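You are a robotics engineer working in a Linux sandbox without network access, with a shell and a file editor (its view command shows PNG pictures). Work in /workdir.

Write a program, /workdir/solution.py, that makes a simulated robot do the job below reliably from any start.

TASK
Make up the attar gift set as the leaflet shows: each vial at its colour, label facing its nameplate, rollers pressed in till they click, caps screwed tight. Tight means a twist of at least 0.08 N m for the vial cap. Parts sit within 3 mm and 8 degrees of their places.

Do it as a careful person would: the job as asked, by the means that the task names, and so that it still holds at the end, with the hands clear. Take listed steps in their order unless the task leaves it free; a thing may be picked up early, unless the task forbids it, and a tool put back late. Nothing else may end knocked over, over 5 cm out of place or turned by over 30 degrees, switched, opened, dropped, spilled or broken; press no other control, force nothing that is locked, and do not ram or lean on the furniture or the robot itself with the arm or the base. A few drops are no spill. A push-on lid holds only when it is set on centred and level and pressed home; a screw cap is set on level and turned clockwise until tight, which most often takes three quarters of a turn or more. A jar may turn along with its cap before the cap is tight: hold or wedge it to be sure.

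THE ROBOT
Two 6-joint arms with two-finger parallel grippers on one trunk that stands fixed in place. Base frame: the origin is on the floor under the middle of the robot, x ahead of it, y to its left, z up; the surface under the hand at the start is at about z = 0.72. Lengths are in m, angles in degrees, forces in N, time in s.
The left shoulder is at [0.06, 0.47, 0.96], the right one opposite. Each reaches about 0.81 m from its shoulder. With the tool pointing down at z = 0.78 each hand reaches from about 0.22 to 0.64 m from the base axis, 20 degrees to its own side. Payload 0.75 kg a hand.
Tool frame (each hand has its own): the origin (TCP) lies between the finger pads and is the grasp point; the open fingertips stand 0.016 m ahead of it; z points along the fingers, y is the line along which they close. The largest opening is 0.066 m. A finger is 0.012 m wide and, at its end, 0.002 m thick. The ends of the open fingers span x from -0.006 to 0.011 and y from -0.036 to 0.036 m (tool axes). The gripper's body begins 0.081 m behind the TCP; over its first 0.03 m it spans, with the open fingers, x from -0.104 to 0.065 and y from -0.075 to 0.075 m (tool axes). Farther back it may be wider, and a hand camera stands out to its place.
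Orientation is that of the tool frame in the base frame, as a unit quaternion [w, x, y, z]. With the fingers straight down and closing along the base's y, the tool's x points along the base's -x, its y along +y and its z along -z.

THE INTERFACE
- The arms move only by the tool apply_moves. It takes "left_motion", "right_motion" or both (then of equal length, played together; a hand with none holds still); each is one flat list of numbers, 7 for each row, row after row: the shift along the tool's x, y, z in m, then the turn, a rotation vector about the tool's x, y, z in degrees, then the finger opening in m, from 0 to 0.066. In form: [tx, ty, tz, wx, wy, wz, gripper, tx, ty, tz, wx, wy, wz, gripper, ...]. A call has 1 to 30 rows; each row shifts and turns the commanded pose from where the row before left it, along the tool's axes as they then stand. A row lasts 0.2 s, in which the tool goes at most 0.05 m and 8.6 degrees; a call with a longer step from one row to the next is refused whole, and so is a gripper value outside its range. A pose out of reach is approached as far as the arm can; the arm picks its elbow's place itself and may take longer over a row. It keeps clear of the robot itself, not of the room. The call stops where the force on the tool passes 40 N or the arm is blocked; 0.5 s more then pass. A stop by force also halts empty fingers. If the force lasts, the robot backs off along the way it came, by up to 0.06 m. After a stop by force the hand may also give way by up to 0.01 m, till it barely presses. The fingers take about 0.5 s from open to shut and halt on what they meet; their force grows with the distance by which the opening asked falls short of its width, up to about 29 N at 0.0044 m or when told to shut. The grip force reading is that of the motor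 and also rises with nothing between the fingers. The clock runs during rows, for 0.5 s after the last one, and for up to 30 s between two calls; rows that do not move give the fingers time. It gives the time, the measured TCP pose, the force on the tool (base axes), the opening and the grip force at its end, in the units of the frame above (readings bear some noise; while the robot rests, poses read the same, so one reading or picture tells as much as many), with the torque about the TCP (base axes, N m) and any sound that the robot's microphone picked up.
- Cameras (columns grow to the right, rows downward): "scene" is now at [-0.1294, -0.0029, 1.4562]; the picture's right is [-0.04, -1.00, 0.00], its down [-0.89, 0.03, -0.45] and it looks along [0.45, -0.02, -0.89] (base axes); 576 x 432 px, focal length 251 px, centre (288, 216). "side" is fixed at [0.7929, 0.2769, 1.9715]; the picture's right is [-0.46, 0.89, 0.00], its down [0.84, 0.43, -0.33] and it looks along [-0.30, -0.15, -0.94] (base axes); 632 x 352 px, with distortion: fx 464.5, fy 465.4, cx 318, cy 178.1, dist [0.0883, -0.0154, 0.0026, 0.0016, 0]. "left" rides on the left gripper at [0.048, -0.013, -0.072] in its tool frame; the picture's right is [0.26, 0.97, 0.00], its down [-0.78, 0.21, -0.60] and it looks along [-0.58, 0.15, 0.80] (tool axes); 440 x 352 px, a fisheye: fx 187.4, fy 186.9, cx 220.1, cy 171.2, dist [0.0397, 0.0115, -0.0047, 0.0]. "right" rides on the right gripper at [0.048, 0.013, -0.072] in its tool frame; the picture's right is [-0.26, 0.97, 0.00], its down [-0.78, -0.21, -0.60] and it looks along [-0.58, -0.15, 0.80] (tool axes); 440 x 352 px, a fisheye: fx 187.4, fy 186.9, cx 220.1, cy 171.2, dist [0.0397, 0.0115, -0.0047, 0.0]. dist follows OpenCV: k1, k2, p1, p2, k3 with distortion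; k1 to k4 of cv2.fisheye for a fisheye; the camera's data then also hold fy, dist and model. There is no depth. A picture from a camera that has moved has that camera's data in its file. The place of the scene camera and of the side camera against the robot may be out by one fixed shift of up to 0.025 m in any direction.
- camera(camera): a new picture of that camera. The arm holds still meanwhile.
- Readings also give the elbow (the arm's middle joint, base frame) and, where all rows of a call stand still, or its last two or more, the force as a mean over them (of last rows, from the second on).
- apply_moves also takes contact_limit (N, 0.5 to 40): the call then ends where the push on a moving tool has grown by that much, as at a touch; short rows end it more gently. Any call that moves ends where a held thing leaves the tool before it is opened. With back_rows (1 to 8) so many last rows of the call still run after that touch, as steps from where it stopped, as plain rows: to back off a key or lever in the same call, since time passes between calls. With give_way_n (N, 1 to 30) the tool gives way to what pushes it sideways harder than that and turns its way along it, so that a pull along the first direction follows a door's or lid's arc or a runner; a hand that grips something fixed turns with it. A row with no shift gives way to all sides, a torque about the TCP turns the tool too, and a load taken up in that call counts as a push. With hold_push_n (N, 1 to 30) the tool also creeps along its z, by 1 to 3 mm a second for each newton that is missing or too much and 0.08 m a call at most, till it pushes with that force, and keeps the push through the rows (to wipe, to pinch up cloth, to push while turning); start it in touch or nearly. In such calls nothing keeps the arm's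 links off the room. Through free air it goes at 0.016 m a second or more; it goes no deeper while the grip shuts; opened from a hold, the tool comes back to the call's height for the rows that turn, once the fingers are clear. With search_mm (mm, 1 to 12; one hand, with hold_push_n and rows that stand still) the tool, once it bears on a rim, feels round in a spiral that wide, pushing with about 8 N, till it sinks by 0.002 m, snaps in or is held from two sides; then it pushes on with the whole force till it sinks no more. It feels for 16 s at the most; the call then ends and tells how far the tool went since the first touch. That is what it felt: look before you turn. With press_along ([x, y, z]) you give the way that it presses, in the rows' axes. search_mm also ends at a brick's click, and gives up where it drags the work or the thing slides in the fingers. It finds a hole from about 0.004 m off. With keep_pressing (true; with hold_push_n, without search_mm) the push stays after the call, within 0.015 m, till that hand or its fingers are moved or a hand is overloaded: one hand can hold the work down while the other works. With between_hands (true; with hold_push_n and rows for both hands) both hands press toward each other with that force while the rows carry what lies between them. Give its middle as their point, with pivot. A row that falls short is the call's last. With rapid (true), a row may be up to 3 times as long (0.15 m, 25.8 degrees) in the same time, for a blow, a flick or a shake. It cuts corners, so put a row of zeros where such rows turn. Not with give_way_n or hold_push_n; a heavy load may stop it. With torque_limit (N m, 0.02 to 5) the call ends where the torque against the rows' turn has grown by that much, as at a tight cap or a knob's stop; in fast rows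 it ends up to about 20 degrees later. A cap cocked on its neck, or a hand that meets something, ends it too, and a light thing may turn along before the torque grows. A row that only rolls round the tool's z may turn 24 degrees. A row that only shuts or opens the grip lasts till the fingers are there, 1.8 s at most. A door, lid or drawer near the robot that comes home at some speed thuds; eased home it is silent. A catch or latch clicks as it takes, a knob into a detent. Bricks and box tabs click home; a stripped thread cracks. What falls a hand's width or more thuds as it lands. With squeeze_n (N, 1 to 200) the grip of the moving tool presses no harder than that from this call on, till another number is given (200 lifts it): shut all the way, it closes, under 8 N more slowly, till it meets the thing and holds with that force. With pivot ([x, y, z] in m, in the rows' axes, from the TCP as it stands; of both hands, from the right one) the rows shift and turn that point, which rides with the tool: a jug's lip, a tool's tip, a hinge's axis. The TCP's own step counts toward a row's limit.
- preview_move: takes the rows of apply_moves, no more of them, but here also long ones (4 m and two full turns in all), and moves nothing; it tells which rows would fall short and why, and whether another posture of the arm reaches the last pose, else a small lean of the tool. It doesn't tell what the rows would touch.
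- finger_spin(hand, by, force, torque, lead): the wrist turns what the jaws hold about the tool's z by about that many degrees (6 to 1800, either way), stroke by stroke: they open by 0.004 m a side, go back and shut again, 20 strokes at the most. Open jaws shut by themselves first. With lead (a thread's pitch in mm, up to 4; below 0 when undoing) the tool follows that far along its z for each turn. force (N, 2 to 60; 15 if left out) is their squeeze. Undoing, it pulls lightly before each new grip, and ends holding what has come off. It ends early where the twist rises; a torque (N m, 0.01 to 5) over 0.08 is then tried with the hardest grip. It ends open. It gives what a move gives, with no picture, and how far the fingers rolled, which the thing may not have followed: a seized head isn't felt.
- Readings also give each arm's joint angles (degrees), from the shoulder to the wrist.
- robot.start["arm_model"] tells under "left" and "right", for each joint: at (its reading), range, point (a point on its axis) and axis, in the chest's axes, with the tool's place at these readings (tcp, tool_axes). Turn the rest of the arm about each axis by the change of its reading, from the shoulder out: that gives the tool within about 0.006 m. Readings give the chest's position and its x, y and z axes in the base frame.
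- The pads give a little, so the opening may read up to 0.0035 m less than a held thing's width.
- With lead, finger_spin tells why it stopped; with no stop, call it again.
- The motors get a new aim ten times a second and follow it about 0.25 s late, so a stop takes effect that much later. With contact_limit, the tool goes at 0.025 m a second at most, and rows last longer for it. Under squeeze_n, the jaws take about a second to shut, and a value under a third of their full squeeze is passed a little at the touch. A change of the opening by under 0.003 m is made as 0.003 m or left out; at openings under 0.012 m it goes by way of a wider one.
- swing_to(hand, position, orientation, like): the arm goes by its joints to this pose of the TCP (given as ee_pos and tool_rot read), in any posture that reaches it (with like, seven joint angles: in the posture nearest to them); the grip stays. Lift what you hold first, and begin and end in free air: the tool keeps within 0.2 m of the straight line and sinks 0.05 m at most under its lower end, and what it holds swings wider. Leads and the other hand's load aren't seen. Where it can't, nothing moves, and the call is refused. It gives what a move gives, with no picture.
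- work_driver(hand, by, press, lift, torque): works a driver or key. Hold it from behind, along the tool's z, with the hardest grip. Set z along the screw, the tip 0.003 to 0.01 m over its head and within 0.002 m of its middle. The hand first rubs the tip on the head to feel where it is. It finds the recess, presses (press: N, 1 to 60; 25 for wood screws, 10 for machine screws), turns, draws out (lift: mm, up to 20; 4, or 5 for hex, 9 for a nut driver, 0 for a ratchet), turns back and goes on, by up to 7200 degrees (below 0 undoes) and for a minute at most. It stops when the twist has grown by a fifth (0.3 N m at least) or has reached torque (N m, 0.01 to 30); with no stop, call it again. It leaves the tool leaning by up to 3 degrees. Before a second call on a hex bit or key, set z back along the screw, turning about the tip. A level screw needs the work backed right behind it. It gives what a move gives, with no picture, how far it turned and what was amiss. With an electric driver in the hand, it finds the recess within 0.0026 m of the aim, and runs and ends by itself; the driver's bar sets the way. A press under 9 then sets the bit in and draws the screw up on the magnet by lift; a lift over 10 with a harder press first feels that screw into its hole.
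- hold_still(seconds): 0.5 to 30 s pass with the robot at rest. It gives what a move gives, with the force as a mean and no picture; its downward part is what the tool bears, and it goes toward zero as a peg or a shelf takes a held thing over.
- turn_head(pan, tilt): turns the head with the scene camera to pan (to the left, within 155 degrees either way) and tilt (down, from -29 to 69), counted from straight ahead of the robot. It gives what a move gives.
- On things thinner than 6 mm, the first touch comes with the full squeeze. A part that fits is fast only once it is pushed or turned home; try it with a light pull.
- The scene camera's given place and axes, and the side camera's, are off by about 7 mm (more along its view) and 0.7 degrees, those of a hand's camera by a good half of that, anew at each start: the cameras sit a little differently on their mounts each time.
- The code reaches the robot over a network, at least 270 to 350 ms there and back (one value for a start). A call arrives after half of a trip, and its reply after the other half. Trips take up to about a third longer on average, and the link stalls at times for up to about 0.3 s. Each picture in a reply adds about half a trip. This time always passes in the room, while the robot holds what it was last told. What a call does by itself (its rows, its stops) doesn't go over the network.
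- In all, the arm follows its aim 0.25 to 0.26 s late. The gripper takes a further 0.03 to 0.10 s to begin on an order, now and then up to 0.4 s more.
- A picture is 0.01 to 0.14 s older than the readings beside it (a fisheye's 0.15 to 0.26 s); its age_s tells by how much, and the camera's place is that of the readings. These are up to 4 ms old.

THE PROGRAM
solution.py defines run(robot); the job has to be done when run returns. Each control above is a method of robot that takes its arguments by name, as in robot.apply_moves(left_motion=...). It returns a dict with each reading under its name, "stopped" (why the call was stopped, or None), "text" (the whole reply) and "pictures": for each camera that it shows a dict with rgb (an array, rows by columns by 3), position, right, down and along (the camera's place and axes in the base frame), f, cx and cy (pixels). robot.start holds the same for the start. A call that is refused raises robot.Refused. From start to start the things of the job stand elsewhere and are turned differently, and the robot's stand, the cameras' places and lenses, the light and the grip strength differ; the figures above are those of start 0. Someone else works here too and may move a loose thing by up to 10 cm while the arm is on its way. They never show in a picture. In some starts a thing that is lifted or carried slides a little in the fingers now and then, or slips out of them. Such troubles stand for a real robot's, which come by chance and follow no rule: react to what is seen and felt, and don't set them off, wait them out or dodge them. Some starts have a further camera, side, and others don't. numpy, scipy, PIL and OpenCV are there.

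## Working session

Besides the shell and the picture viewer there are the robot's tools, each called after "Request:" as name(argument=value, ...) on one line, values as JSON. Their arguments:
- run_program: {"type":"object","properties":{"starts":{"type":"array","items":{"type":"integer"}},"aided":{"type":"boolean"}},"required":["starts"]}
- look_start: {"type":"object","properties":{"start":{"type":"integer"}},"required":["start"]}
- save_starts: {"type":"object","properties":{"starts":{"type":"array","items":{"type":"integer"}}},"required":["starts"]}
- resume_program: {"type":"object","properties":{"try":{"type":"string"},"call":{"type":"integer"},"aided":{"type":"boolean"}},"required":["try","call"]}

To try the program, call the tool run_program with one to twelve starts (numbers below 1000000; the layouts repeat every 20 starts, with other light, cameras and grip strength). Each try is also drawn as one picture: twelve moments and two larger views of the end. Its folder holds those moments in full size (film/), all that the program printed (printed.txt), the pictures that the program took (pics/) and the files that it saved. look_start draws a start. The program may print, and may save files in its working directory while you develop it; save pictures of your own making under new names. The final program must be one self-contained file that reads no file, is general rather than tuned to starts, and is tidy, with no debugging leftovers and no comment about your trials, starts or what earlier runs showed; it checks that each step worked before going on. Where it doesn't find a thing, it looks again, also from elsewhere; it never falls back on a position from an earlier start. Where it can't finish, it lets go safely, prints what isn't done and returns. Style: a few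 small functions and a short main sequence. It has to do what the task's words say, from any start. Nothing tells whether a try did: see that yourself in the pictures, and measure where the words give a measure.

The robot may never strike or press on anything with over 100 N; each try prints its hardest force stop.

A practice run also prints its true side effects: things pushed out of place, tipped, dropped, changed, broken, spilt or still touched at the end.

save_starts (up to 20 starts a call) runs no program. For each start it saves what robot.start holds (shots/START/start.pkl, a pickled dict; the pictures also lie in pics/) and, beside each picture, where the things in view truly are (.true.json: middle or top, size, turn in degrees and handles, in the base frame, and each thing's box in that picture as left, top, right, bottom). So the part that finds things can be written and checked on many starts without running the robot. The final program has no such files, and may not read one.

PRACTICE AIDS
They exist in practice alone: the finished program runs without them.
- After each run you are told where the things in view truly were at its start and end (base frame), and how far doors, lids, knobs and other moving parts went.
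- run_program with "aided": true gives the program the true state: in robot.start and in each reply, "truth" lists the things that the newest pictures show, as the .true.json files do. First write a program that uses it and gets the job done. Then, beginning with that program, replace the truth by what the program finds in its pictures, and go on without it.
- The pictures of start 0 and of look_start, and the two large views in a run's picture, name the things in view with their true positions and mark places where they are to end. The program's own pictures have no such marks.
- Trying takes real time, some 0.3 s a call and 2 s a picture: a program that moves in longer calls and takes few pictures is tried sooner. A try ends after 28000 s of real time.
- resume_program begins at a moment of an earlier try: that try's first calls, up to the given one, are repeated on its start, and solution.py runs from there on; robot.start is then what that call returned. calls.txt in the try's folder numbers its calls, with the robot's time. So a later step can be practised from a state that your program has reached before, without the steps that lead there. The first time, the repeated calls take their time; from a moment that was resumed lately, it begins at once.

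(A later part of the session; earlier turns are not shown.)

```bash
cd /workdir && ls && wc -l src/*.py && cat build.sh && cat exp.py && cat harness.py
```

```text
ba.py
build.sh
cal
calls.py
cam.py
ctx.sh
dev.py
devarm.py
e1.py
e2.py
e3.py
e4.py
err.py
exp.py
exp_full.py
faults.py
fits.pkl
fitstand.py
geo.py
harness.py
kin.py
layouts.py
mont.py
os_.py
pics
rep.sh
runs
sheet.py
shots
show_truth.py
solution.py
src
src_016
src_022
src_033
src_035
start0
sub.py
sv.py
t1.py
t10.py
t11.py
t12.py
t13.py
t14.py
t15.py
t16.py
t17.py
t18.py
t19.py
t2.py
t20.py
t21.py
t22.py
t23.py
t24.py
t25.py
t26.py
t27.py
t28.py
t29.py
t3.py
t30.py
t31.py
t32.py
t33.py
t34.py
t35.py
t36.py
t37.py
t38.py
t39.py
t4.py
t40.py
t41.py
t42.py
t43.py
t44.py
t45.py
t46.py
t47.py
t48.py
t49.py
t5.py
t50.py
t51.py
t52.py
t53.py
t54.py
t55.py
t56.py
t57.py
t58.py
t59.py
t6.py
t7.py
t8.py
t9.py
tags.py
v
  138 src/a_geometry.py
  182 src/b_camera.py
  178 src/c_arm.py
  103 src/d_stand.py
  129 src/d_things.py
  155 src/e_moves.py
  263 src/f_bench.py
  210 src/g_plan.py
  181 src/h_hands.py
  264 src/i_steps.py
   36 src/z_main.py
 1839 total
#!/bin/bash
cd /workdir
mkdir -p cal; for f in runs/*/cal_*.pkl; do [ -e "$f" ] && cp -n "$f" "cal/${f##*/cal_}"; done
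for f in runs/*/ck_*.pkl; do [ -e "$f" ] && cp -n "$f" cal/; done
python - "$@" <<'PY'
import glob,sys
parts=[open(f).read().strip('\n') for f in sorted(glob.glob('src/[a-y]_*.py'))]
parts+=[open(f).read().strip('\n') for f in sys.argv[1:]]
open('solution.py','w').write('\n\n\n'.join(parts)+'\n')
PY
python -c "import solution"
def over_stand(self):
    arm, middle, pictures = self.use(self.nearest(self.stand[:3, 3])), self.stand[:3, 3], []
    blocks = self.blocks() + [slab(0), block(self.stand, (-95, 95), (-45, 45), (0, 62))]
    arm.opening = OPEN
    for x, y in ((0, 0), (0, -1), (1, 0), (0, 1), (-1, 0)):
        wanted = unit(self.stand[:3, :3] @ (x, y, 1.5))
        pictures.append(look_at(arm, middle, (0.17, 0.2), blocks, lambda sight: -5 * sight @ wanted))
    return pictures
def drop_test(bench, kind, vial, rng):
    arm, goal = fetch(bench, kind, vial, -0.003 if kind in VIALS else NECK_TOP - 0.004)
    blocks = bench.blocks()
    for k in range(3000):
        if kind in VIALS:
            xy = np.array([POCKET_X[vial.name], 0]) + rng.normal(0, 7, 2) if k == 0 and rng.random() < .6 else rng.uniform(-1, 1, 2) * [90, 40]
            T = bench.stand @ pose((*(xy * MM), rng.uniform(.015, .04)), rot_y(rng.normal(0, .12)))
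        else:
            spot = apply(bench.stand, (*(rng.uniform(-1, 1, 2) * [82, 28] * MM), 0)); c = resting_poses(kind, spot, False)
            T = shifted(c[rng.integers(len(c))], (0.024 + rng.uniform(0.002, .004 + k * 2e-5)) * UP)
            if clearance(apply(T, kind.hull), blocks) < 0.001: continue
        if strain(arm, T @ inverse(arm.held), arm.gap + .01, blocks, slant=.3) < 25: break
    tool = T @ inverse(arm.held); travel(arm, shifted(tool, HOVER + 0.03 * UP * (kind not in VIALS)), blocks + [slab(0), block(bench.stand, (-95, 95), (-45, 45), (0, 62))]); move(arm, tool)
    arm.grip(arm.gap + .01); arm.robot.hold_still(seconds=1.5); arm.part = None; arm.line(shifted(tool, .07 * UP))
    over_stand(bench); t = truth_of(kind.name, T[:3, 3])
    print('DROP n%d' % arm.robot.n, kind.name, t and (apply(inverse(bench.stand), t['centre']) * 1e3, t['tilt']))
def main(robot):
    bench, extra = begin(robot); rng = np.random.default_rng(int(abs(sum(start_key(robot))) * 1e4))
    if MODE == 'vials':
        place_stand(bench); jobs = [(v, v) for v in VIALS]
    else:
        work(bench, extra, SEATED); jobs = [(k, v) for v in VIALS for k in (ROLLER, CAP)]
    for kind, vial in jobs:
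        try: drop_test(bench, kind, vial, rng)
        except Trouble as e: print('TROUBLE', e); free_hands(bench); look_around(bench)
    print('END')
MODE = 'small'


# ---------------------------------------------------------------- development harness
import pickle, contextlib, traceback, time, sys
np.set_printoptions(precision=2, suppress=True, linewidth=200)
LOG = []
U6 = np.repeat([1e3, 57.296], 3)
class Spy:
    def __init__(s, robot):
        s._r = robot; s.start = robot.start; s.Refused = robot.Refused; s.n = 0; s.truth = {}
    def __getattr__(s, name):
        def call(**kw):
            r = getattr(s._r, name)(**kw); s.n += 1; s.last = r
            extra = [l for l in r['text'].split('\n') if not l.startswith(('stops so far', 't:', 'left_', 'right_', 'chest', 'head', 'left joints', 'right joints'))]
            if name != 'camera' and (extra or r.get('stopped')) and 'torque grew' not in (r.get('stopped') or ''): print('  [%d]' % s.n, (r.get('stopped') or str(extra)).split(';')[0][:110])
            LOG.append(('call', s.n, name, kw, {k: v for k, v in r.items() if k != 'pictures'}))
            return r
        return call
_look = Arm.look
PICS = []; BENCH = []
def look(s, tag=''):
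    import sys
    p = _look(s); p.tag = tag = tag or sys._getframe(1).f_code.co_name + '<' + sys._getframe(2).f_code.co_name
    shot = s.robot.last['pictures'][s.hand]
    PICS.append(dict(n=s.robot.n, tag=tag, hand=s.hand, shot=shot, pose=p.pose, tool=s.tool, readings=s.readings, gap=s.gap, truth=s.robot.last.get('truth'),
                     tools={a.hand: (a.tool, a.gap) for a in ARMS}, held=s.held, kind=s.part and s.part.kind.name,
                     stand=BENCH and BENCH[0].stand, stage=BENCH and list(BENCH[0].stage.values())))
    return p
Arm.look = look
ARMS = []
_init = Arm.__init__
def init(s, *a):
    _init(s, *a); ARMS.append(s)
Arm.__init__ = init
def run(robot):
    with open('out.txt', 'w') as f, contextlib.redirect_stdout(f):
        try: main(Spy(robot))
        except Exception: traceback.print_exc(file=f)
    pickle.dump(dict(log=LOG, pics=PICS, cal={a.hand: (a.offset, a.mount, a.mount_error) for a in ARMS}), open('log.pkl', 'wb'))
    print(open("out.txt").read()[-40:])
def start_key(robot): return tuple(np.round(np.r_[robot.start['left_ee_pos'], robot.start['right_ee_pos']], 4))
def quat(T): return [float(v) for v in np.roll(Rotation.from_matrix(T[:3, :3]).as_quat(), 1)]
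def truths(robot):
    seen = {}
    for t in list(robot.start.get('truth') or []) + [t for p in PICS for t in (p['truth'] or [])]:
        seen[t['name'], round(t['centre'][0], 2), round(t['centre'][1], 2)] = t
    return list(seen.values())
def calibrated(robot, arms):
    import os
    name = '/workdir/cal/%s.pkl' % '_'.join('%.4f' % v for v in start_key(robot))
    if os.path.exists(name):
        stand, cal, TT = pickle.load(open(name, 'rb'))
        for a in arms: a.offset, a.mount, a.mount_error = cal[a.hand]
        for a in arms[::-1]: park(a)
    else:
        stand, views = calibrate(arms); TT = truths(robot)
        print(np.array([v.error for v in views]))
        pickle.dump((stand, {a.hand: (a.offset, a.mount, a.mount_error) for a in arms}, TT), open('cal_' + os.path.basename(name), 'wb'))
    print('stand', to_vector(stand) * U6, 'calls', robot.n)
    for a in arms: print(a.offset / DEG, a.mount_error * U6)
    t = [t for t in TT if 'stand' in t['name']][0]
    return stand, TT, stand @ inverse(level_pose(*t['centre'][:2], t['yaw'] * DEG, STAND_TOP))
def st(arm,tag,target=None):
    r=arm.reply;h=arm.hand
    print(tag,'n',arm.robot.n,'t',r['t'],'p',arm.tool[:3,3]*1e3,'miss',None if target is None else arm.miss(target)*U6,'gap',arm.gap,'gf',r[h+'_finger_force'],'F',r[h+'_contact_force'],'M',r[h+'_wrist_torque'],'lag',(arm.command-arm.readings)/DEG,'sag',arm.sag/DEG)
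def resync(arm): arm.command=arm.readings+arm.sag
def truth_now(arm,name,near=None,tag=''):
    arm.look(tag); c=[t for t in PICS[-1]['truth'] if name in t['name']]
    if near is not None: c.sort(key=lambda t:np.linalg.norm(np.array(t['centre'][:2])-near[:2]))
    print('   truth',tag,c[:1] and (c[0]['name'],c[0]['centre'],c[0]['yaw'],c[0]['tilt'],c[0]['foot_top_z']))
    return c[0] if c else None
def goto(arm,T,tag,**k):
    arm.line(T);n=arm.robot.n;ok=arm.settle(T,**k);st(arm,tag+' %s/%d'%(ok,arm.robot.n-n),T)
def layout_of(robot):
    for s in range(20):
        if start_key(robot)==tuple(np.round(np.r_[[(st:=pickle.load(open('/workdir/shots/%d/start.pkl'%s,'rb')))['left_ee_pos'],st['right_ee_pos']]].ravel(),4)): return s

def ck_name(r): return 'ck_%s.pkl' % '_'.join('%.4f' % v for v in np.r_[r['t'], r['left_ee_pos'], r['right_ee_pos']])
KINDS = {k.name: k for k in VIALS + [ROLLER, CAP]}
def checkpoint(bench, extra, tag):
    robot = bench.arms[0].robot; robot.hold_still(seconds=0.5)
    extra = dict(extra, n=robot.n + extra.get('n0', 0))
    pk = lambda p: (p.kind.name, p.pose, p.score)
    d = {k: v for k, v in vars(bench).items() if k not in ('arms', 'parts', 'stage', 'mistaken', 'tries')}
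    pickle.dump((d, [{k: v for k, v in vars(a).items() if k not in ('robot', 'reply', 'part')} for a in bench.arms], [pk(p) for p in bench.parts],
                 {v.name: b for v, b in bench.stage.items()}, extra), open(ck_name(robot.last), 'wb'))
    print('CHECKPOINT', tag, 'call', robot.n + extra.get('n0', 0), 't', robot.last['t'])
def restore(bench):
    import os
    import glob
    r = bench.arms[0].robot.start; key = lambda n: np.array([float(v) for v in n.split('ck_')[1][:-4].split('_')])
    if r['t'] < 1: return None
    gap, name = min((np.linalg.norm((key(n) - key(ck_name(r))) * [1e-4, 1, 1, 1, 1, 1, 1]), n) for n in glob.glob('/workdir/cal/ck_*'))
    print('restore', gap, name, r['t'])
    d, arms, parts, built, extra = pickle.load(open(name, 'rb')); un = lambda p: Part(KINDS[p[0]], *p[1:])
    vars(bench).update(d); bench.parts = [un(p) for p in parts]; bench.stage = {KINDS[k]: (b if isinstance(b, int) else (0, 1, 3, 4)[len(b)]) for k, b in built.items()}
    for a, v in zip(bench.arms, arms): vars(a).update(v)
    return extra
def truth_of(name, near):
    c = [t for t in (PICS[-1]['truth'] or []) if name in t['name'] and (name != 'roller' or 'plug' in t['name'])]
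    c.sort(key=lambda t: np.linalg.norm(np.array(t['centre']) - near))
    return c[0] if c else None
def compare(tag, name, T, length):
    mid = apply(T, (0, 0, length / 2)); t = truth_of(name, mid)
    print('   %s %s n%d est %s tilt %.0f yaw %.0f' % (tag, name, PICS[-1]['n'], mid * 1e3, np.arccos(np.clip(T[2, 2], -1, 1)) / DEG, heading(T[:, 0] if T[2, 2] > .7 else T[:, 2]) / DEG),
          t and 'true-est %s tilt %s yaw %s' % ((np.array(t['centre']) - mid) * 1e3, t['tilt'], t['yaw']))
def spy(name, after):
    f = globals()[name]
    def g(*a, **k):
        r = f(*a, **k); after(r, *a, **k); return r
    globals()[name] = g
def show_carry(c, *a):
    if c: g = c.grasp.pose; print('PLAN', a[1].kind.name if len(a) > 1 else 'stand', c.arm.hand, 'final' if c.final else 'stage', 'pitch %.0f cost %.1f' % (np.arccos(np.clip(-g[2, 2], -1, 1)) / DEG, c.cost), 'ends' if abs(g[2, 1]) > .5 else '', c.start[:3, 3], c.end[:3, 3], 'cam z %.2f %.2f' % ((c.start @ g)[2, 0], (c.end @ g)[2, 0]))
spy('plan_sweep', lambda r, b, p: print('SWEEP', p.kind.name, p.middle, 'shift', r[0] * 1e3, r[1].hand, 'z', r[2][:3, 2]))
spy('plan_carry', show_carry); spy('plan_stand', show_carry)
spy('find_in_hand', lambda r, arm, *a: compare('held', arm.part.kind.name, arm.tool @ arm.held, arm.part.kind.length))
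spy('fit_stand', lambda r, bench, *a: compare('fit', 'stand', bench.stand, -.024))
_letgo = let_go
def let_go(arm):
    part, T = arm.part, arm.part and arm.tool @ arm.held; _letgo(arm)
    if part and part.kind is not STAND_KIND: arm.look('released'); compare('released', part.kind.name, T, part.kind.length)
_fr = fit_resting
def fit_resting(*a, **k):
    import sys
    r = _fr(*a, **k)
    if sys._getframe(1).f_code.co_name == 'pick_up': print('   again %.2f' % r.score, (r.pose - a[3] @ a[2])[:3, 3] * 1e3)
    return r
_insp = Bench.inspect
def inspect(s, part, *a):
    n = len(PICS); r = _insp(s, part, *a); compare('inspected(%d, %s)' % (len(PICS) - n, r), part.kind.name, part.pose, part.kind.length); return r
Bench.inspect = inspect
def begin(robot):
    bench = Bench(robot); BENCH.append(bench); extra = restore(bench)
    if extra is not None: extra['n0'] = extra.get('n', 0)
    if extra is None:
        bench.stand, TT, fix = calibrated(robot, bench.arms); extra = dict(fix=fix)
        bench.survey(); print('survey', ['%s %.2f %s' % (p.kind.name, p.score, p.middle[:2]) for p in bench.parts], bench.front)
        checkpoint(bench, extra, 'survey')
    return bench, extra


spy('find_on_axis', lambda r, pic, pieces, T, *a: print('   axis n%d' % PICS[-1]['n'], {id(NECK): 'neck', id(ROLLER_TOP): 'roller', id(CAP_TOP): 'cap'}[id(pieces)], 'score %.2f' % r[1], (r[0] - T)[:2, 3] * 1e3))
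AIM = []
_move = move
def move(arm, T, stride=0.012, touching=False):
    _move(arm, T, stride, touching)
    if AIM and touching:
        rim, edge = AIM[0]; d = (apply(arm.tool @ arm.held, edge) - apply(rim, edge)) * 1e3; out = unit(rim[:3, :3] @ edge) if edge.any() else rim[:3, 0]
        print('      n%d edge out %.1f side %.1f z %.1f' % (arm.robot.n, d @ out, d @ np.cross(UP, out), d[2]), 'Fz', arm.reply[arm.hand + '_contact_force'][2])
def aimed(name):
    f = globals()[name]
    def g(arm, rim, *a):
        AIM[:] = [(rim, a[0] if a else np.zeros(3))]
        try: r = f(arm, rim, *a); print('   ', name, arm.part.kind.name, 'OK' if r else 'MISSED'); return r
        finally: AIM.clear()
    globals()[name] = g
aimed('tilt_in'); aimed('slip_over')
_dip = dip_in
def dip_in(arm, rim):
    n = arm.robot.n; d = _dip(arm, rim); e = (arm.tool @ arm.held - rim)[:2, 3] * 1e3; a = unit(arm.tool[:3, 2] * [1, 1, 0])[:2]
    print('    dip_in roller', 'TOUCH' if sys._getframe(1).f_locals['count'] == 0 else 'OK' if d > .0028 else 'MISSED', 'n%d calls %d depth %.1f ahead %.1f left %.1f' % (arm.robot.n, arm.robot.n - n, d * 1e3, e @ a, e @ [-a[1], a[0]]), 'Fz', arm.reply[arm.hand + '_contact_force'][2])
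    return d
def show_turn(r, bench, arm, vial):
    c, v, s = (truth_of(n, arm.tool[:3, 3]) or {} for n in ('vial cap', 'attar vial', 'stand'))
    print('   turned n%d %.0f' % (arm.robot.n, r / DEG), 'before: cap', c.get('centre'), c.get('yaw'), c.get('tilt'), 'vial', v.get('centre'), v.get('yaw'), 'stand', s.get('centre'), s.get('yaw'), 'tool', arm.tool[:3, 3] * 1e3)
spy('turn_cap', show_turn)
def work(bench, extra, until=TIGHT, lost=False):
    troubles = 0
    while min(bench.stage.values()) < until and troubles < 20:
        try:
            if lost: free_hands(bench); look_around(bench); print('survey', ['%s %.2f %s' % (p.kind.name, p.score, p.middle[:2]) for p in bench.parts])
            if lost or not any(bench.stage.values()): place_stand(bench)
            lost = False; next_step(bench)
            checkpoint(bench, extra, ''.join(map(str, bench.stage.values())))
        except Trouble as e:
            print('TROUBLE n%d' % (bench.arms[0].robot.n + extra.get('n0', 0)), e); troubles += 1; lost = True
    free_hands(bench)
    try:
        look_at_stand(bench, bench.arms[0]); TT = PICS[-1]['truth']; S = [t for t in TT if 'stand' in t['name']][0]
        near = [t for t in TT if np.linalg.norm(np.array(t['centre'][:2]) - S['centre'][:2]) < .07]
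        verdict = 'yaws %s z %s' % ([int(wrap(t['yaw'] - S['yaw'], 360)) for t in near if 'attar vial' in t['name']], sorted(int(round(t['centre'][2] * 1e3)) for t in near if t is not S))
    except Exception as e: verdict = repr(e)
    for arm in bench.arms: park(arm)
    print('END', list(bench.stage.values()), 'troubles', troubles, verdict)
```

```bash
cd /workdir && cat src/a_geometry.py src/b_camera.py src/c_arm.py
```

```text
"""Makes up the attar gift set: vials into the stand, rollers into the vials, caps screwed on."""
import copy
import itertools
from dataclasses import dataclass, replace

import cv2
import numpy as np
from scipy.optimize import least_squares
from scipy.spatial.transform import Rotation
from scipy.stats import theilslopes

# ---------------------------------------------------------------- geometry and kinematics
MM, DEG = 0.001, np.pi / 180
UP = np.array([0.0, 0.0, 1.0])
TABLE = 0.72
SHOULDER = {"left": np.array([0.06, 0.47, 0.96]), "right": np.array([0.06, -0.47, 0.96])}
UPPER_ARM, ARM_BEND, FOREARM, HAND = np.hypot(0.3, 0.06), np.arctan2(0.06, 0.3), 0.3, 0.1997
JOINT_MIN = np.array([-120, -95, 30, -165, 13, -169]) * DEG
JOINT_MAX = np.array([120, 65, 170, 165, 120, 169]) * DEG


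def rot_y(a):
    return np.array([[np.cos(a), 0, np.sin(a)], [0, 1, 0], [-np.sin(a), 0, np.cos(a)]])


def rot_z(a):
    return np.array([[np.cos(a), -np.sin(a), 0], [np.sin(a), np.cos(a), 0], [0, 0, 1]])


def pose(position=(0, 0, 0), rotation=np.eye(3)):
    result = np.eye(4)
    result[:3, :3], result[:3, 3] = rotation, position
    return result


def level_pose(x, y, yaw, z=0.0):
    return pose((x, y, z), rot_z(yaw))


def inverse(T):
    return pose(-T[:3, :3].T @ T[:3, 3], T[:3, :3].T)


def apply(T, points):
    return np.asarray(points) @ T[:3, :3].T + T[:3, 3]


def shifted(T, shift):
    return pose(T[:3, 3] + shift, T[:3, :3])


def from_vector(v):
    """Pose from a shift and a rotation vector."""
    return pose(v[:3], cv2.Rodrigues(np.array(v[3:6], float))[0])


def turned(T, pivot, turn):
    """A pose turned about a point by a rotation vector."""
    return from_vector(np.r_[pivot, turn]) @ pose(-pivot) @ T


def to_vector(T):
    return np.r_[T[:3, 3], Rotation.from_matrix(T[:3, :3]).as_rotvec()]


def unit(v):
    return v / np.maximum(np.linalg.norm(v, axis=-1, keepdims=True), 1e-12)


def wrap(angle, period=2 * np.pi):
    return (angle + period / 2) % period - period / 2


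def heading(v):
    return np.arctan2(v[1], v[0])


def leaning(position, azimuth, lean, camera_above=False):
    """Tool pose that points down, leaning toward an azimuth, with the fingers closing level."""
    return pose(position, rot_z(azimuth) @ rot_y(np.pi - lean) @ rot_z(np.pi * camera_above))


def chain(hand, q):
    """The elbow, the wrist, the joint axes and the tool pose at joint angles q."""
    turret = rot_z(q[0])
    elbow = SHOULDER[hand] + UPPER_ARM * (turret @ rot_y(q[1] + ARM_BEND))[:, 2]
    forearm = turret @ rot_y(q[1] + q[2]) @ rot_z(q[3])
    wrist = elbow + FOREARM * forearm[:, 2]
    tool = forearm @ rot_y(q[4]) @ rot_z(q[5])
    axes = np.array([UP, turret[:, 1], turret[:, 1], forearm[:, 2], forearm[:, 1], tool[:, 2]])
    return elbow, wrist, axes, pose(wrist + HAND * tool[:, 2], tool)


def forward(hand, q):
    return chain(hand, q)[3]


def jacobian(hand, q):
    elbow, wrist, axes, tool = chain(hand, q)
    origins = np.array([SHOULDER[hand], SHOULDER[hand], elbow, wrist, wrist, wrist])
    return np.hstack([np.cross(axes, tool[:3, 3] - origins), axes]).T


def solve_joints(hand, T):
    """Joint angles for a tool pose, or None where it is out of reach."""
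    wrist = T[:3, 3] - HAND * T[:3, 2] - SHOULDER[hand]
    cosine = (wrist @ wrist - UPPER_ARM ** 2 - FOREARM ** 2) / (2 * UPPER_ARM * FOREARM)
    if abs(cosine) > 1:
        return None
    bend = np.arccos(cosine)
    lift = (np.arctan2(np.hypot(wrist[0], wrist[1]), wrist[2])
            - np.arctan2(FOREARM * np.sin(bend), UPPER_ARM + FOREARM * cosine))
    W = (rot_z(heading(wrist)) @ rot_y(lift + bend)).T @ T[:3, :3]
    return np.array([heading(wrist), lift - ARM_BEND, bend + ARM_BEND, np.arctan2(W[1, 2], W[0, 2]),
                     np.arccos(np.clip(W[2, 2], -1, 1)), np.arctan2(W[2, 1], -W[2, 0])])


def reachable(hand, T, slack=0.0):
    """Joint angles for a pose that lies well within the joints' ranges, or None."""
    q = solve_joints(hand, T)
    return q if q is not None and (q > JOINT_MIN - slack).all() and (q < JOINT_MAX + slack).all() else None


def read_pose(reply, hand):
    rotation = Rotation.from_quat(np.roll(reply[hand + "_tool_rot"], -1))
    return pose(reply[hand + "_ee_pos"], rotation.as_matrix())


def read_joints(reply, hand):
    """The joint readings, with their rounding made up from the finer reading of the tool's pose."""
    q = np.delete(reply[hand + "_joint angles"], 2) * DEG
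    if hand == "left":
        q *= [-1, 1, 1, -1, 1, -1]
    read, model = read_pose(reply, hand), forward(hand, q)
    gap = np.r_[read[:3, 3] - model[:3, 3], to_vector(read @ inverse(model))[3:]]
    J, noise = jacobian(hand, q), np.diag(np.repeat([0.1 * MM, 0.1 * DEG], 3) ** 2)
    return q + J.T @ np.linalg.solve(J @ J.T + noise / (0.035 * DEG) ** 2, gap)


# ---------------------------------------------------------------- pictures and outline fitting
class Picture:
    """A hand camera's picture in linear light, scaled so that the table top reads (1, 1, 1)."""

    def __init__(self, shot, camera_pose):
        self.pose = camera_pose
        self.focal = np.array([shot["f"], shot["fy"]])
        self.centre = np.array([shot["cx"], shot["cy"]])
        self.lens = np.r_[shot["dist"][::-1], 1.0]
        light = (shot["rgb"].astype(np.float32) / 255) ** 2.2
        grid = np.mgrid[0.26:0.6:0.008, -0.36:0.44:0.008, TABLE:TABLE + 1:2].reshape(3, -1).T
        seen = self.sample(light, grid)
        seen = seen[(seen.min(1) > 0.06) & (seen.min(1) > 0.4 * seen.max(1))]
        self.light = light / (np.median(seen, 0) if len(seen) > 30 else np.float32(0.45))
        smooth = cv2.GaussianBlur(self.light, (0, 0), 1)
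        black = (smooth.max(2) < 0.3) & (smooth.max(2) < 1.7 * smooth.min(2) + 0.012)
        _, label, stats, _ = cv2.connectedComponentsWithStats(black.astype(np.uint8))
        robot = (stats[:, cv2.CC_STAT_AREA] > 2000)[label] & black
        self.free = 1 - cv2.dilate(robot.astype(np.uint8), np.ones((5, 5))).astype(np.float32)

    @property
    def eye(self):
        return self.pose[:3, 3]

    def pixels(self, points):
        local = apply(inverse(self.pose), points)
        radius = np.maximum(np.hypot(local[..., 0], local[..., 1]), 1e-9)
        angle = np.arctan2(radius, local[..., 2])
        scale = angle * np.polyval(self.lens, np.minimum(angle, 1.5) ** 2) / radius
        return local[..., :2] * scale[..., None] * self.focal + self.centre

    def rays(self, pixels):
        flat = (np.asarray(pixels, float) - self.centre) / self.focal
        angle = bent = np.maximum(np.linalg.norm(flat, axis=-1, keepdims=True), 1e-9)
        for _ in range(6):
            angle = bent / np.polyval(self.lens, angle ** 2)
        return np.concatenate([flat * np.sin(angle) / bent, np.cos(angle)], -1) @ self.pose[:3, :3].T

    def on_level(self, pixels, height):
        rays = self.rays(pixels)
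        return self.eye + rays * ((height - self.eye[2]) / np.minimum(rays[..., 2:], -1e-3))

    def sample(self, image, points):
        return lookup(image, self.pixels(points))

    def without(self, bodies):
        """The picture with some convex bodies marked as being in the way."""
        masked = copy.copy(self)
        masked.free = self.free.copy()
        for corners in bodies:
            cv2.fillConvexPoly(masked.free, cv2.convexHull(self.pixels(corners).round().astype(np.int32)), 0)
        return masked


def lookup(image, pixels, how=cv2.INTER_LINEAR):
    """Values of an image at any array of pixel positions; zero outside it."""
    flat = pixels.reshape(-1, 2).astype(np.float32)
    padded = np.pad(flat, ((0, -len(flat) % 512 + 512), (0, 0))).reshape(-1, 512, 2)
    values = cv2.remap(image, padded, None, how).reshape((-1,) + image.shape[2:])
    return values[:len(flat)].reshape(pixels.shape[:-1] + image.shape[2:])


def box(x, y, z):
    """Corners of a box whose ranges are given in mm."""
    return np.array([[a, b, c] for a in x for b in y for c in z]) * MM


def lattice(x, y, z, spacing):
    """Points that fill a box whose ranges are given in mm."""
    spans = [np.linspace(a, b, int(np.ceil(abs(b - a) / spacing)) + 1) for a, b in (x, y, z)]
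    return np.stack(np.meshgrid(*spans), -1).reshape(-1, 3) * MM


def lathe(*rings):
    """Points on circles about z, each given as (radius, z) in mm."""
    a = np.linspace(0, 2 * np.pi, 36, endpoint=False)
    return np.vstack([np.c_[r * np.cos(a), r * np.sin(a), np.full(36, z)] for r, z in rings]) * MM


def silhouette(corners, eye):
    """Those corners of a convex body that make its outline from the eye, clockwise as seen."""
    along = unit(corners.mean(0) - eye)
    right = unit(np.cross(along, np.eye(3)[np.argmin(abs(along))]))
    rays = corners - eye
    flat = np.c_[rays @ right, rays @ np.cross(along, right)] / np.maximum(rays @ along, 1e-3)[:, None]
    return corners[cv2.convexHull((flat * 1000).astype(np.float32), returnPoints=False)[:, 0]]


def covered(points, corners, eye, margin=0.0):
    """Which points lie within a convex body's outline, widened by an angle."""
    ring = silhouette(corners, eye) - eye
    inward = unit(np.cross(ring, np.roll(ring, -1, 0)))
    return (unit(points - eye) @ inward.T).min(-1) > -margin


def outline(corners, eye, spacing=0.011):
    """Points and directions along a convex body's outline, about two pixels apart."""
    ring = silhouette(corners, eye)
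    step = np.roll(ring, -1, 0) - ring
    length = np.linalg.norm(unit(ring + step - eye) - unit(ring - eye), axis=1)
    ends = np.cumsum(length)
    at = np.linspace(0, ends[-1], max(int(ends[-1] / spacing), 8), endpoint=False) + 0.1 * spacing
    side = np.minimum(np.searchsorted(ends, at), len(ring) - 1)
    share = 1 - (ends[side] - at) / np.maximum(length[side], 1e-9)
    return ring[side] + share[:, None] * step[side], unit(step[side])


def model_edges(pieces, eye, blockers=()):
    """Visible outline points of a model: (corners, colour step going out, solid) for each piece."""
    rows = []
    for corners, step, solid in pieces:
        points, along = outline(corners, eye)
        keep = np.ones(len(points), bool)
        for other in [p[0] for p in pieces if solid and p[2] and p[0] is not corners] + list(blockers):
            keep &= ~covered(points, other, eye, 0.004)
        rows.append(np.c_[points, along, np.tile(step, (len(points), 1))][keep])
    return np.split(np.vstack(rows), 3, axis=1)


def find_edges(picture, at, tangent, step, reach):
    """For each pixel of an outline: the nearest fitting edge, its normal, whether found, whether in view."""
    normal = np.c_[tangent[:, 1], -tangent[:, 0]]
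    offsets = np.arange(-reach - 1, reach + 1.01, 0.25)
    line = at[:, None] + offsets[:, None] * normal[:, None]
    profile = sum(lookup(picture.light, line + k * tangent[:, None], cv2.INTER_CUBIC) for k in (-1, 0, 1)) / 3
    change, offsets = profile[:, 6:] - profile[:, :-6], offsets[3:-3]
    signed = (change * unit(step)[:, None]).sum(2)
    slope = np.where(step.any(1)[:, None], signed, np.linalg.norm(change, axis=2))
    contrast = slope / (profile[:, 3:-3].mean(2) + 0.15)
    free = lookup(picture.free, line)[:, 3:-3] > 0.99
    best = np.argmax(np.minimum(contrast, 0.5 + 0.3 * contrast) * free * np.exp(-0.5 * (offsets / reach) ** 2), 1)
    row = np.arange(len(at))
    for _ in range(4):
        best = np.clip(best, 1, len(offsets) - 2)
        best = best + np.argmax([slope[row, best + k] for k in (-1, 0, 1)], 0) - 1
    best = np.clip(best, 1, len(offsets) - 2)
    before, peak, after = (slope[row, best + k] for k in (-1, 0, 1))
    offset = offsets[best] + 0.125 * (before - after) / np.minimum(before - 2 * peak + after, -1e-9)
    in_view = free[:, len(offsets) // 2]
    found = in_view & free[row, best] & (peak >= np.maximum(before, after)) & (contrast[row, best] > 0.07)
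    return at + offset[:, None] * normal, normal, found, in_view


@dataclass
class Fit:
    pose: np.ndarray
    score: float
    count: int
    information: np.ndarray


def fit_outline(pictures, pieces, start, sigma, reaches=(6, 4, 3, 2, 2), blockers=()):
    """Moves a model until its outline lies on the pictures' edges.

    sigma is how far the start may be off, in mm and degrees along the model's axes.
    Of several pictures, each may slide by a pixel or two.
    """
    slide = [1.5 if len(pictures) > 1 else 0.001] * (2 * len(pictures))
    prior = np.diag(1 / np.r_[np.array(sigma) * np.repeat([MM, DEG], 3), slide] ** 2)
    T, slides = start, np.zeros((len(pictures), 2))
    for reach in reaches:
        slopes, misses, visible = [], [], 0
        for k, picture in enumerate(pictures):
            local = inverse(T)
            points, along, step = model_edges(pieces, apply(local, picture.eye), [apply(local, b) for b in blockers])
            moved = [picture.pixels(apply(T @ from_vector(v), points)) + slides[k] for v in np.eye(7, 6) * 1e-5]
            tangent = unit(picture.pixels(apply(T, points + 1e-4 * along)) + slides[k] - moved[6])
            edge, normal, found, in_view = find_edges(picture, moved[6], tangent, step, reach)
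            gaps = np.array([((edge - m) * normal).sum(1)[found] for m in moved]).T
            slopes.append(np.c_[(gaps[:, 6:] - gaps[:, :6]) / 1e-5, np.kron(np.eye(len(pictures))[k], normal[found])])
            misses.append(gaps[:, 6])
            visible += in_view.sum()
        slopes, misses, change = np.vstack(slopes), np.concatenate(misses), np.zeros(len(prior))
        drift = np.r_[to_vector(inverse(start) @ T), slides.ravel()]
        for scale in reach * np.array([1, 0.5, 0.3, 0.2, 0.2]):
            weight = 1 / (1 + ((misses - slopes @ change) / scale) ** 2) / (0.3 * reach) ** 2
            information = slopes.T @ (weight[:, None] * slopes)
            change = np.linalg.solve(information + prior, slopes.T @ (weight * misses) - prior @ drift)
        T, slides, misses = T @ from_vector(change), slides + change[6:].reshape(-1, 2), misses - slopes @ change
    count = int((abs(misses) < 0.7).sum())
    return Fit(T, count / max(visible, 1), count, information[:6, :6])
# ---------------------------------------------------------------- one arm
STICTION = np.array([0.15, 0.85, 0.3, 0.15, 0.2, 0.15]) * DEG
TRUST, WIDENING = np.array([0.6, 0.9, 0.6, 0.5, 0.4, 0.5]), np.array([0.2, 0.35, 0.3, 0.1, 0.1, 0.1])
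LEAST_TURN = np.array([0.04, 0.08, 0.1, 0.08, 0.06, 0.2]) * DEG
STIFFNESS = np.array([70, 260, 225, 30, 90, 10])
OPEN = 0.066
STRIDE = 0.004


class Trouble(Exception):
    """A step did not work."""


class Arm:
    """An arm with soft, sticking joints whose readings are off by constant angles."""

    def __init__(self, robot, hand):
        self.robot, self.hand, self.reply = robot, hand, robot.start
        self.offset, self.mount, self.mount_error = np.zeros(6), None, np.zeros(6)
        self.command, self.sag, self.stiction = self.readings, np.zeros(6), STICTION.copy()
        self.opening, self.sounds = OPEN, ""
        self.part, self.held = None, None

    @property
    def readings(self):
        return read_joints(self.reply, self.hand)

    @property
    def joints(self):
        return self.readings + self.offset

    @property
    def tool(self):
        return forward(self.hand, self.joints)

    @property
    def gap(self):
        return self.reply[self.hand + "_opening"]

    @property
    def load(self):
        """How hard something pushes the tool up, the joints' friction included."""
        return self.reply[self.hand + "_contact_force"][2]

    def look(self):
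        shot = self.robot.camera(camera=self.hand)["pictures"][self.hand]
        if self.mount is None:
            axes = Rotation.from_matrix(np.column_stack([shot["right"], shot["down"], shot["along"]]))
            self.mount = inverse(forward(self.hand, self.readings)) @ pose(shot["position"], axes.as_matrix())
        return Picture(shot, self.tool @ self.mount @ from_vector(self.mount_error))

    def rows(self, start, end, stride):
        count = 1
        while True:
            poses = [forward(self.hand, q) for q in np.linspace(start, end, count + 1)]
            steps = np.array([to_vector(inverse(a) @ b) for a, b in zip(poses, poses[1:])])
            size = max(np.linalg.norm(steps[:, :3], axis=1).max() / stride,
                       np.linalg.norm(steps[:, 3:], axis=1).max() / (8 * DEG), abs(end - start).max() / count / 0.2)
            if size <= 1:
                return [[*step[:3], *(step[3:] / DEG), self.opening] for step in steps]
            count = int(np.ceil(count * size))

    def send(self, rows, **options):
        for first in range(0, len(rows), 30):
            motion = [float(value) for row in rows[first:first + 30] for value in row]
            self.reply = self.robot.apply_moves(**{self.hand + "_motion": motion}, **options)
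            self.sounds += self.reply["text"].partition("heard:")[2]
            if self.reply["stopped"] or "out of reach" in self.reply["text"]:
                self.command = self.readings + (0 if self.reply["stopped"] else self.sag)
                return False
        return True

    def play(self, commands, stride=0.035, **options):
        """Plays joint commands as rows."""
        commands = [self.command] + list(commands)
        self.command = commands[-1]
        return self.send([row for a, b in zip(commands, commands[1:]) for row in self.rows(a, b, stride)], **options)

    def follow(self, path, stride=0.035, touching=False):
        """Leads the true joints along a path, with each command ahead by the joint's sag and stiction."""
        start = last = self.joints
        commands, way = [], np.zeros(6)
        for q in path:
            before, way = way, np.sign(q - last) * (abs(q - last) > 0.5 * LEAST_TURN)
            lead = self.sag + way * self.stiction - self.offset
            if (way != before)[1:3].any() and abs(q - last).max() > 1.5 * DEG:
                commands.append(last + lead)
            commands.append(q + lead)
            last = q
        done = self.play(commands, stride)
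        if done and not touching:
            self.learn(way, self.joints - start)
        return done

    def learn(self, way, moved):
        """Updates each joint's sag and stiction from how far it trails its command."""
        trail = self.command - self.readings - self.sag
        surplus = trail - np.where(way != 0, way * self.stiction, np.clip(trail, -self.stiction, self.stiction))
        surplus = np.clip(surplus, -1.5 * DEG, 1.5 * DEG)
        if abs(moved).max() > 5 * DEG:
            self.sag += 0.8 * surplus
            return
        stuck = (way != 0) & (abs(moved) < 0.06 * DEG)
        surplus = (surplus + stuck * way * 0.1 * self.stiction) * TRUST
        self.sag += surplus * (1 - WIDENING)
        self.stiction = np.clip(self.stiction + way * surplus * WIDENING, 0.7 * STICTION, 1.5 * STICTION)

    def line(self, target, stride=0.012, touching=False):
        """Moves the tool straight to a pose."""
        start = self.tool
        shift, turn = target[:3, 3] - start[:3, 3], to_vector(inverse(start) @ target) * [0, 0, 0, 1, 1, 1]
        count = int(max(np.linalg.norm(shift) / 0.02, np.linalg.norm(turn) / (6 * DEG))) + 1
        path = [self.solve(shifted(start @ from_vector(turn * k / count), shift * k / count))
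                for k in range(1, count + 1)]
        return self.follow(path, stride, touching)

    def solve(self, target):
        q = reachable(self.hand, target, 5 * DEG)
        if q is None:
            raise Trouble("a pose is out of reach")
        return q

    def miss(self, target, point=(0, 0, 0)):
        """How far a point of the tool, and its orientation, are from where the target pose has them."""
        tool = self.tool
        return np.r_[apply(target, point) - apply(tool, point), to_vector(target @ inverse(tool))[3:]]

    def blocked(self, target):
        return self.load > 13 and self.miss(target)[2] < 0

    def settle(self, target, point=(0, 0, 0), level=0.6 * MM, height=1.2 * MM, angle=1 * DEG, tries=12):
        """Nudges the joints until a point of the tool is in place; the wrist stands in for stuck joints."""
        weight = 1 / np.array([level, level, height, angle, angle, angle])
        for _ in range(tries):
            miss = self.miss(target, point) * weight
            if max(np.hypot(*miss[:2]), abs(miss[2]), np.linalg.norm(miss[3:])) < 1:
                return True
            J = jacobian(self.hand, self.joints)
            J[:3] += np.cross(J[3:].T, self.tool[:3, :3] @ point).T
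            J, best = J * weight[:, None], (np.inf, None)
            for free in itertools.product((0, 1), repeat=6):
                step = np.linalg.lstsq(J * free, miss, rcond=None)[0]
                cost = np.sum((J @ step - miss) ** 2) + np.dot([0.15, 0.5, 0.6, 0.1, 0.1, 0.05], free)
                if any(free) and cost < best[0] and (abs(step) >= LEAST_TURN * free).all():
                    best = cost, step
            if best[1] is None or self.blocked(target) or not self.follow([self.joints + best[1]]):
                break
        return False

    def glide(self, *shifts):
        """Shifts the command without any turn, giving way: the kind of move that the arm repeats exactly."""
        start, rows = forward(self.hand, self.command), []
        gain = jacobian(self.hand, self.joints)[:3] @ np.linalg.inv(jacobian(self.hand, self.command))[:, :3]
        shifts = np.linalg.solve(gain, np.transpose(shifts)).T
        for shift in shifts:
            count = int(np.linalg.norm(shift) / STRIDE) + 1
            rows += [[*(shift @ start[:3, :3] / count), 0, 0, 0, self.opening]] * count
        self.command = solve_joints(self.hand, shifted(start, shifts.sum(0)))
        return self.send(rows, give_way_n=30)

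    def push(self, force):
        """Adds a downward force by leading each joint as far as its share of the load deflects it."""
        lead = jacobian(self.hand, self.joints)[2] * -force / STIFFNESS
        return self.play([self.command + lead] * 2, 0.005)

    def relax(self):
        self.play([self.readings + self.sag])

    def twist(self, angle, torque):
        """Rolls the tool slowly, until the twist against it has grown to the torque; returns how far it got."""
        start = self.readings[5]
        self.command = self.command + [0, 0, 0, 0, 0, angle]
        self.send([[0, 0, 0, 0, 0, angle / DEG / 30, self.opening]] * 30, torque_limit=torque)
        return self.readings[5] - start

    def grip(self, opening, squeeze=200):
        self.opening = opening
        self.send([[0] * 6 + [opening]], squeeze_n=squeeze)
```

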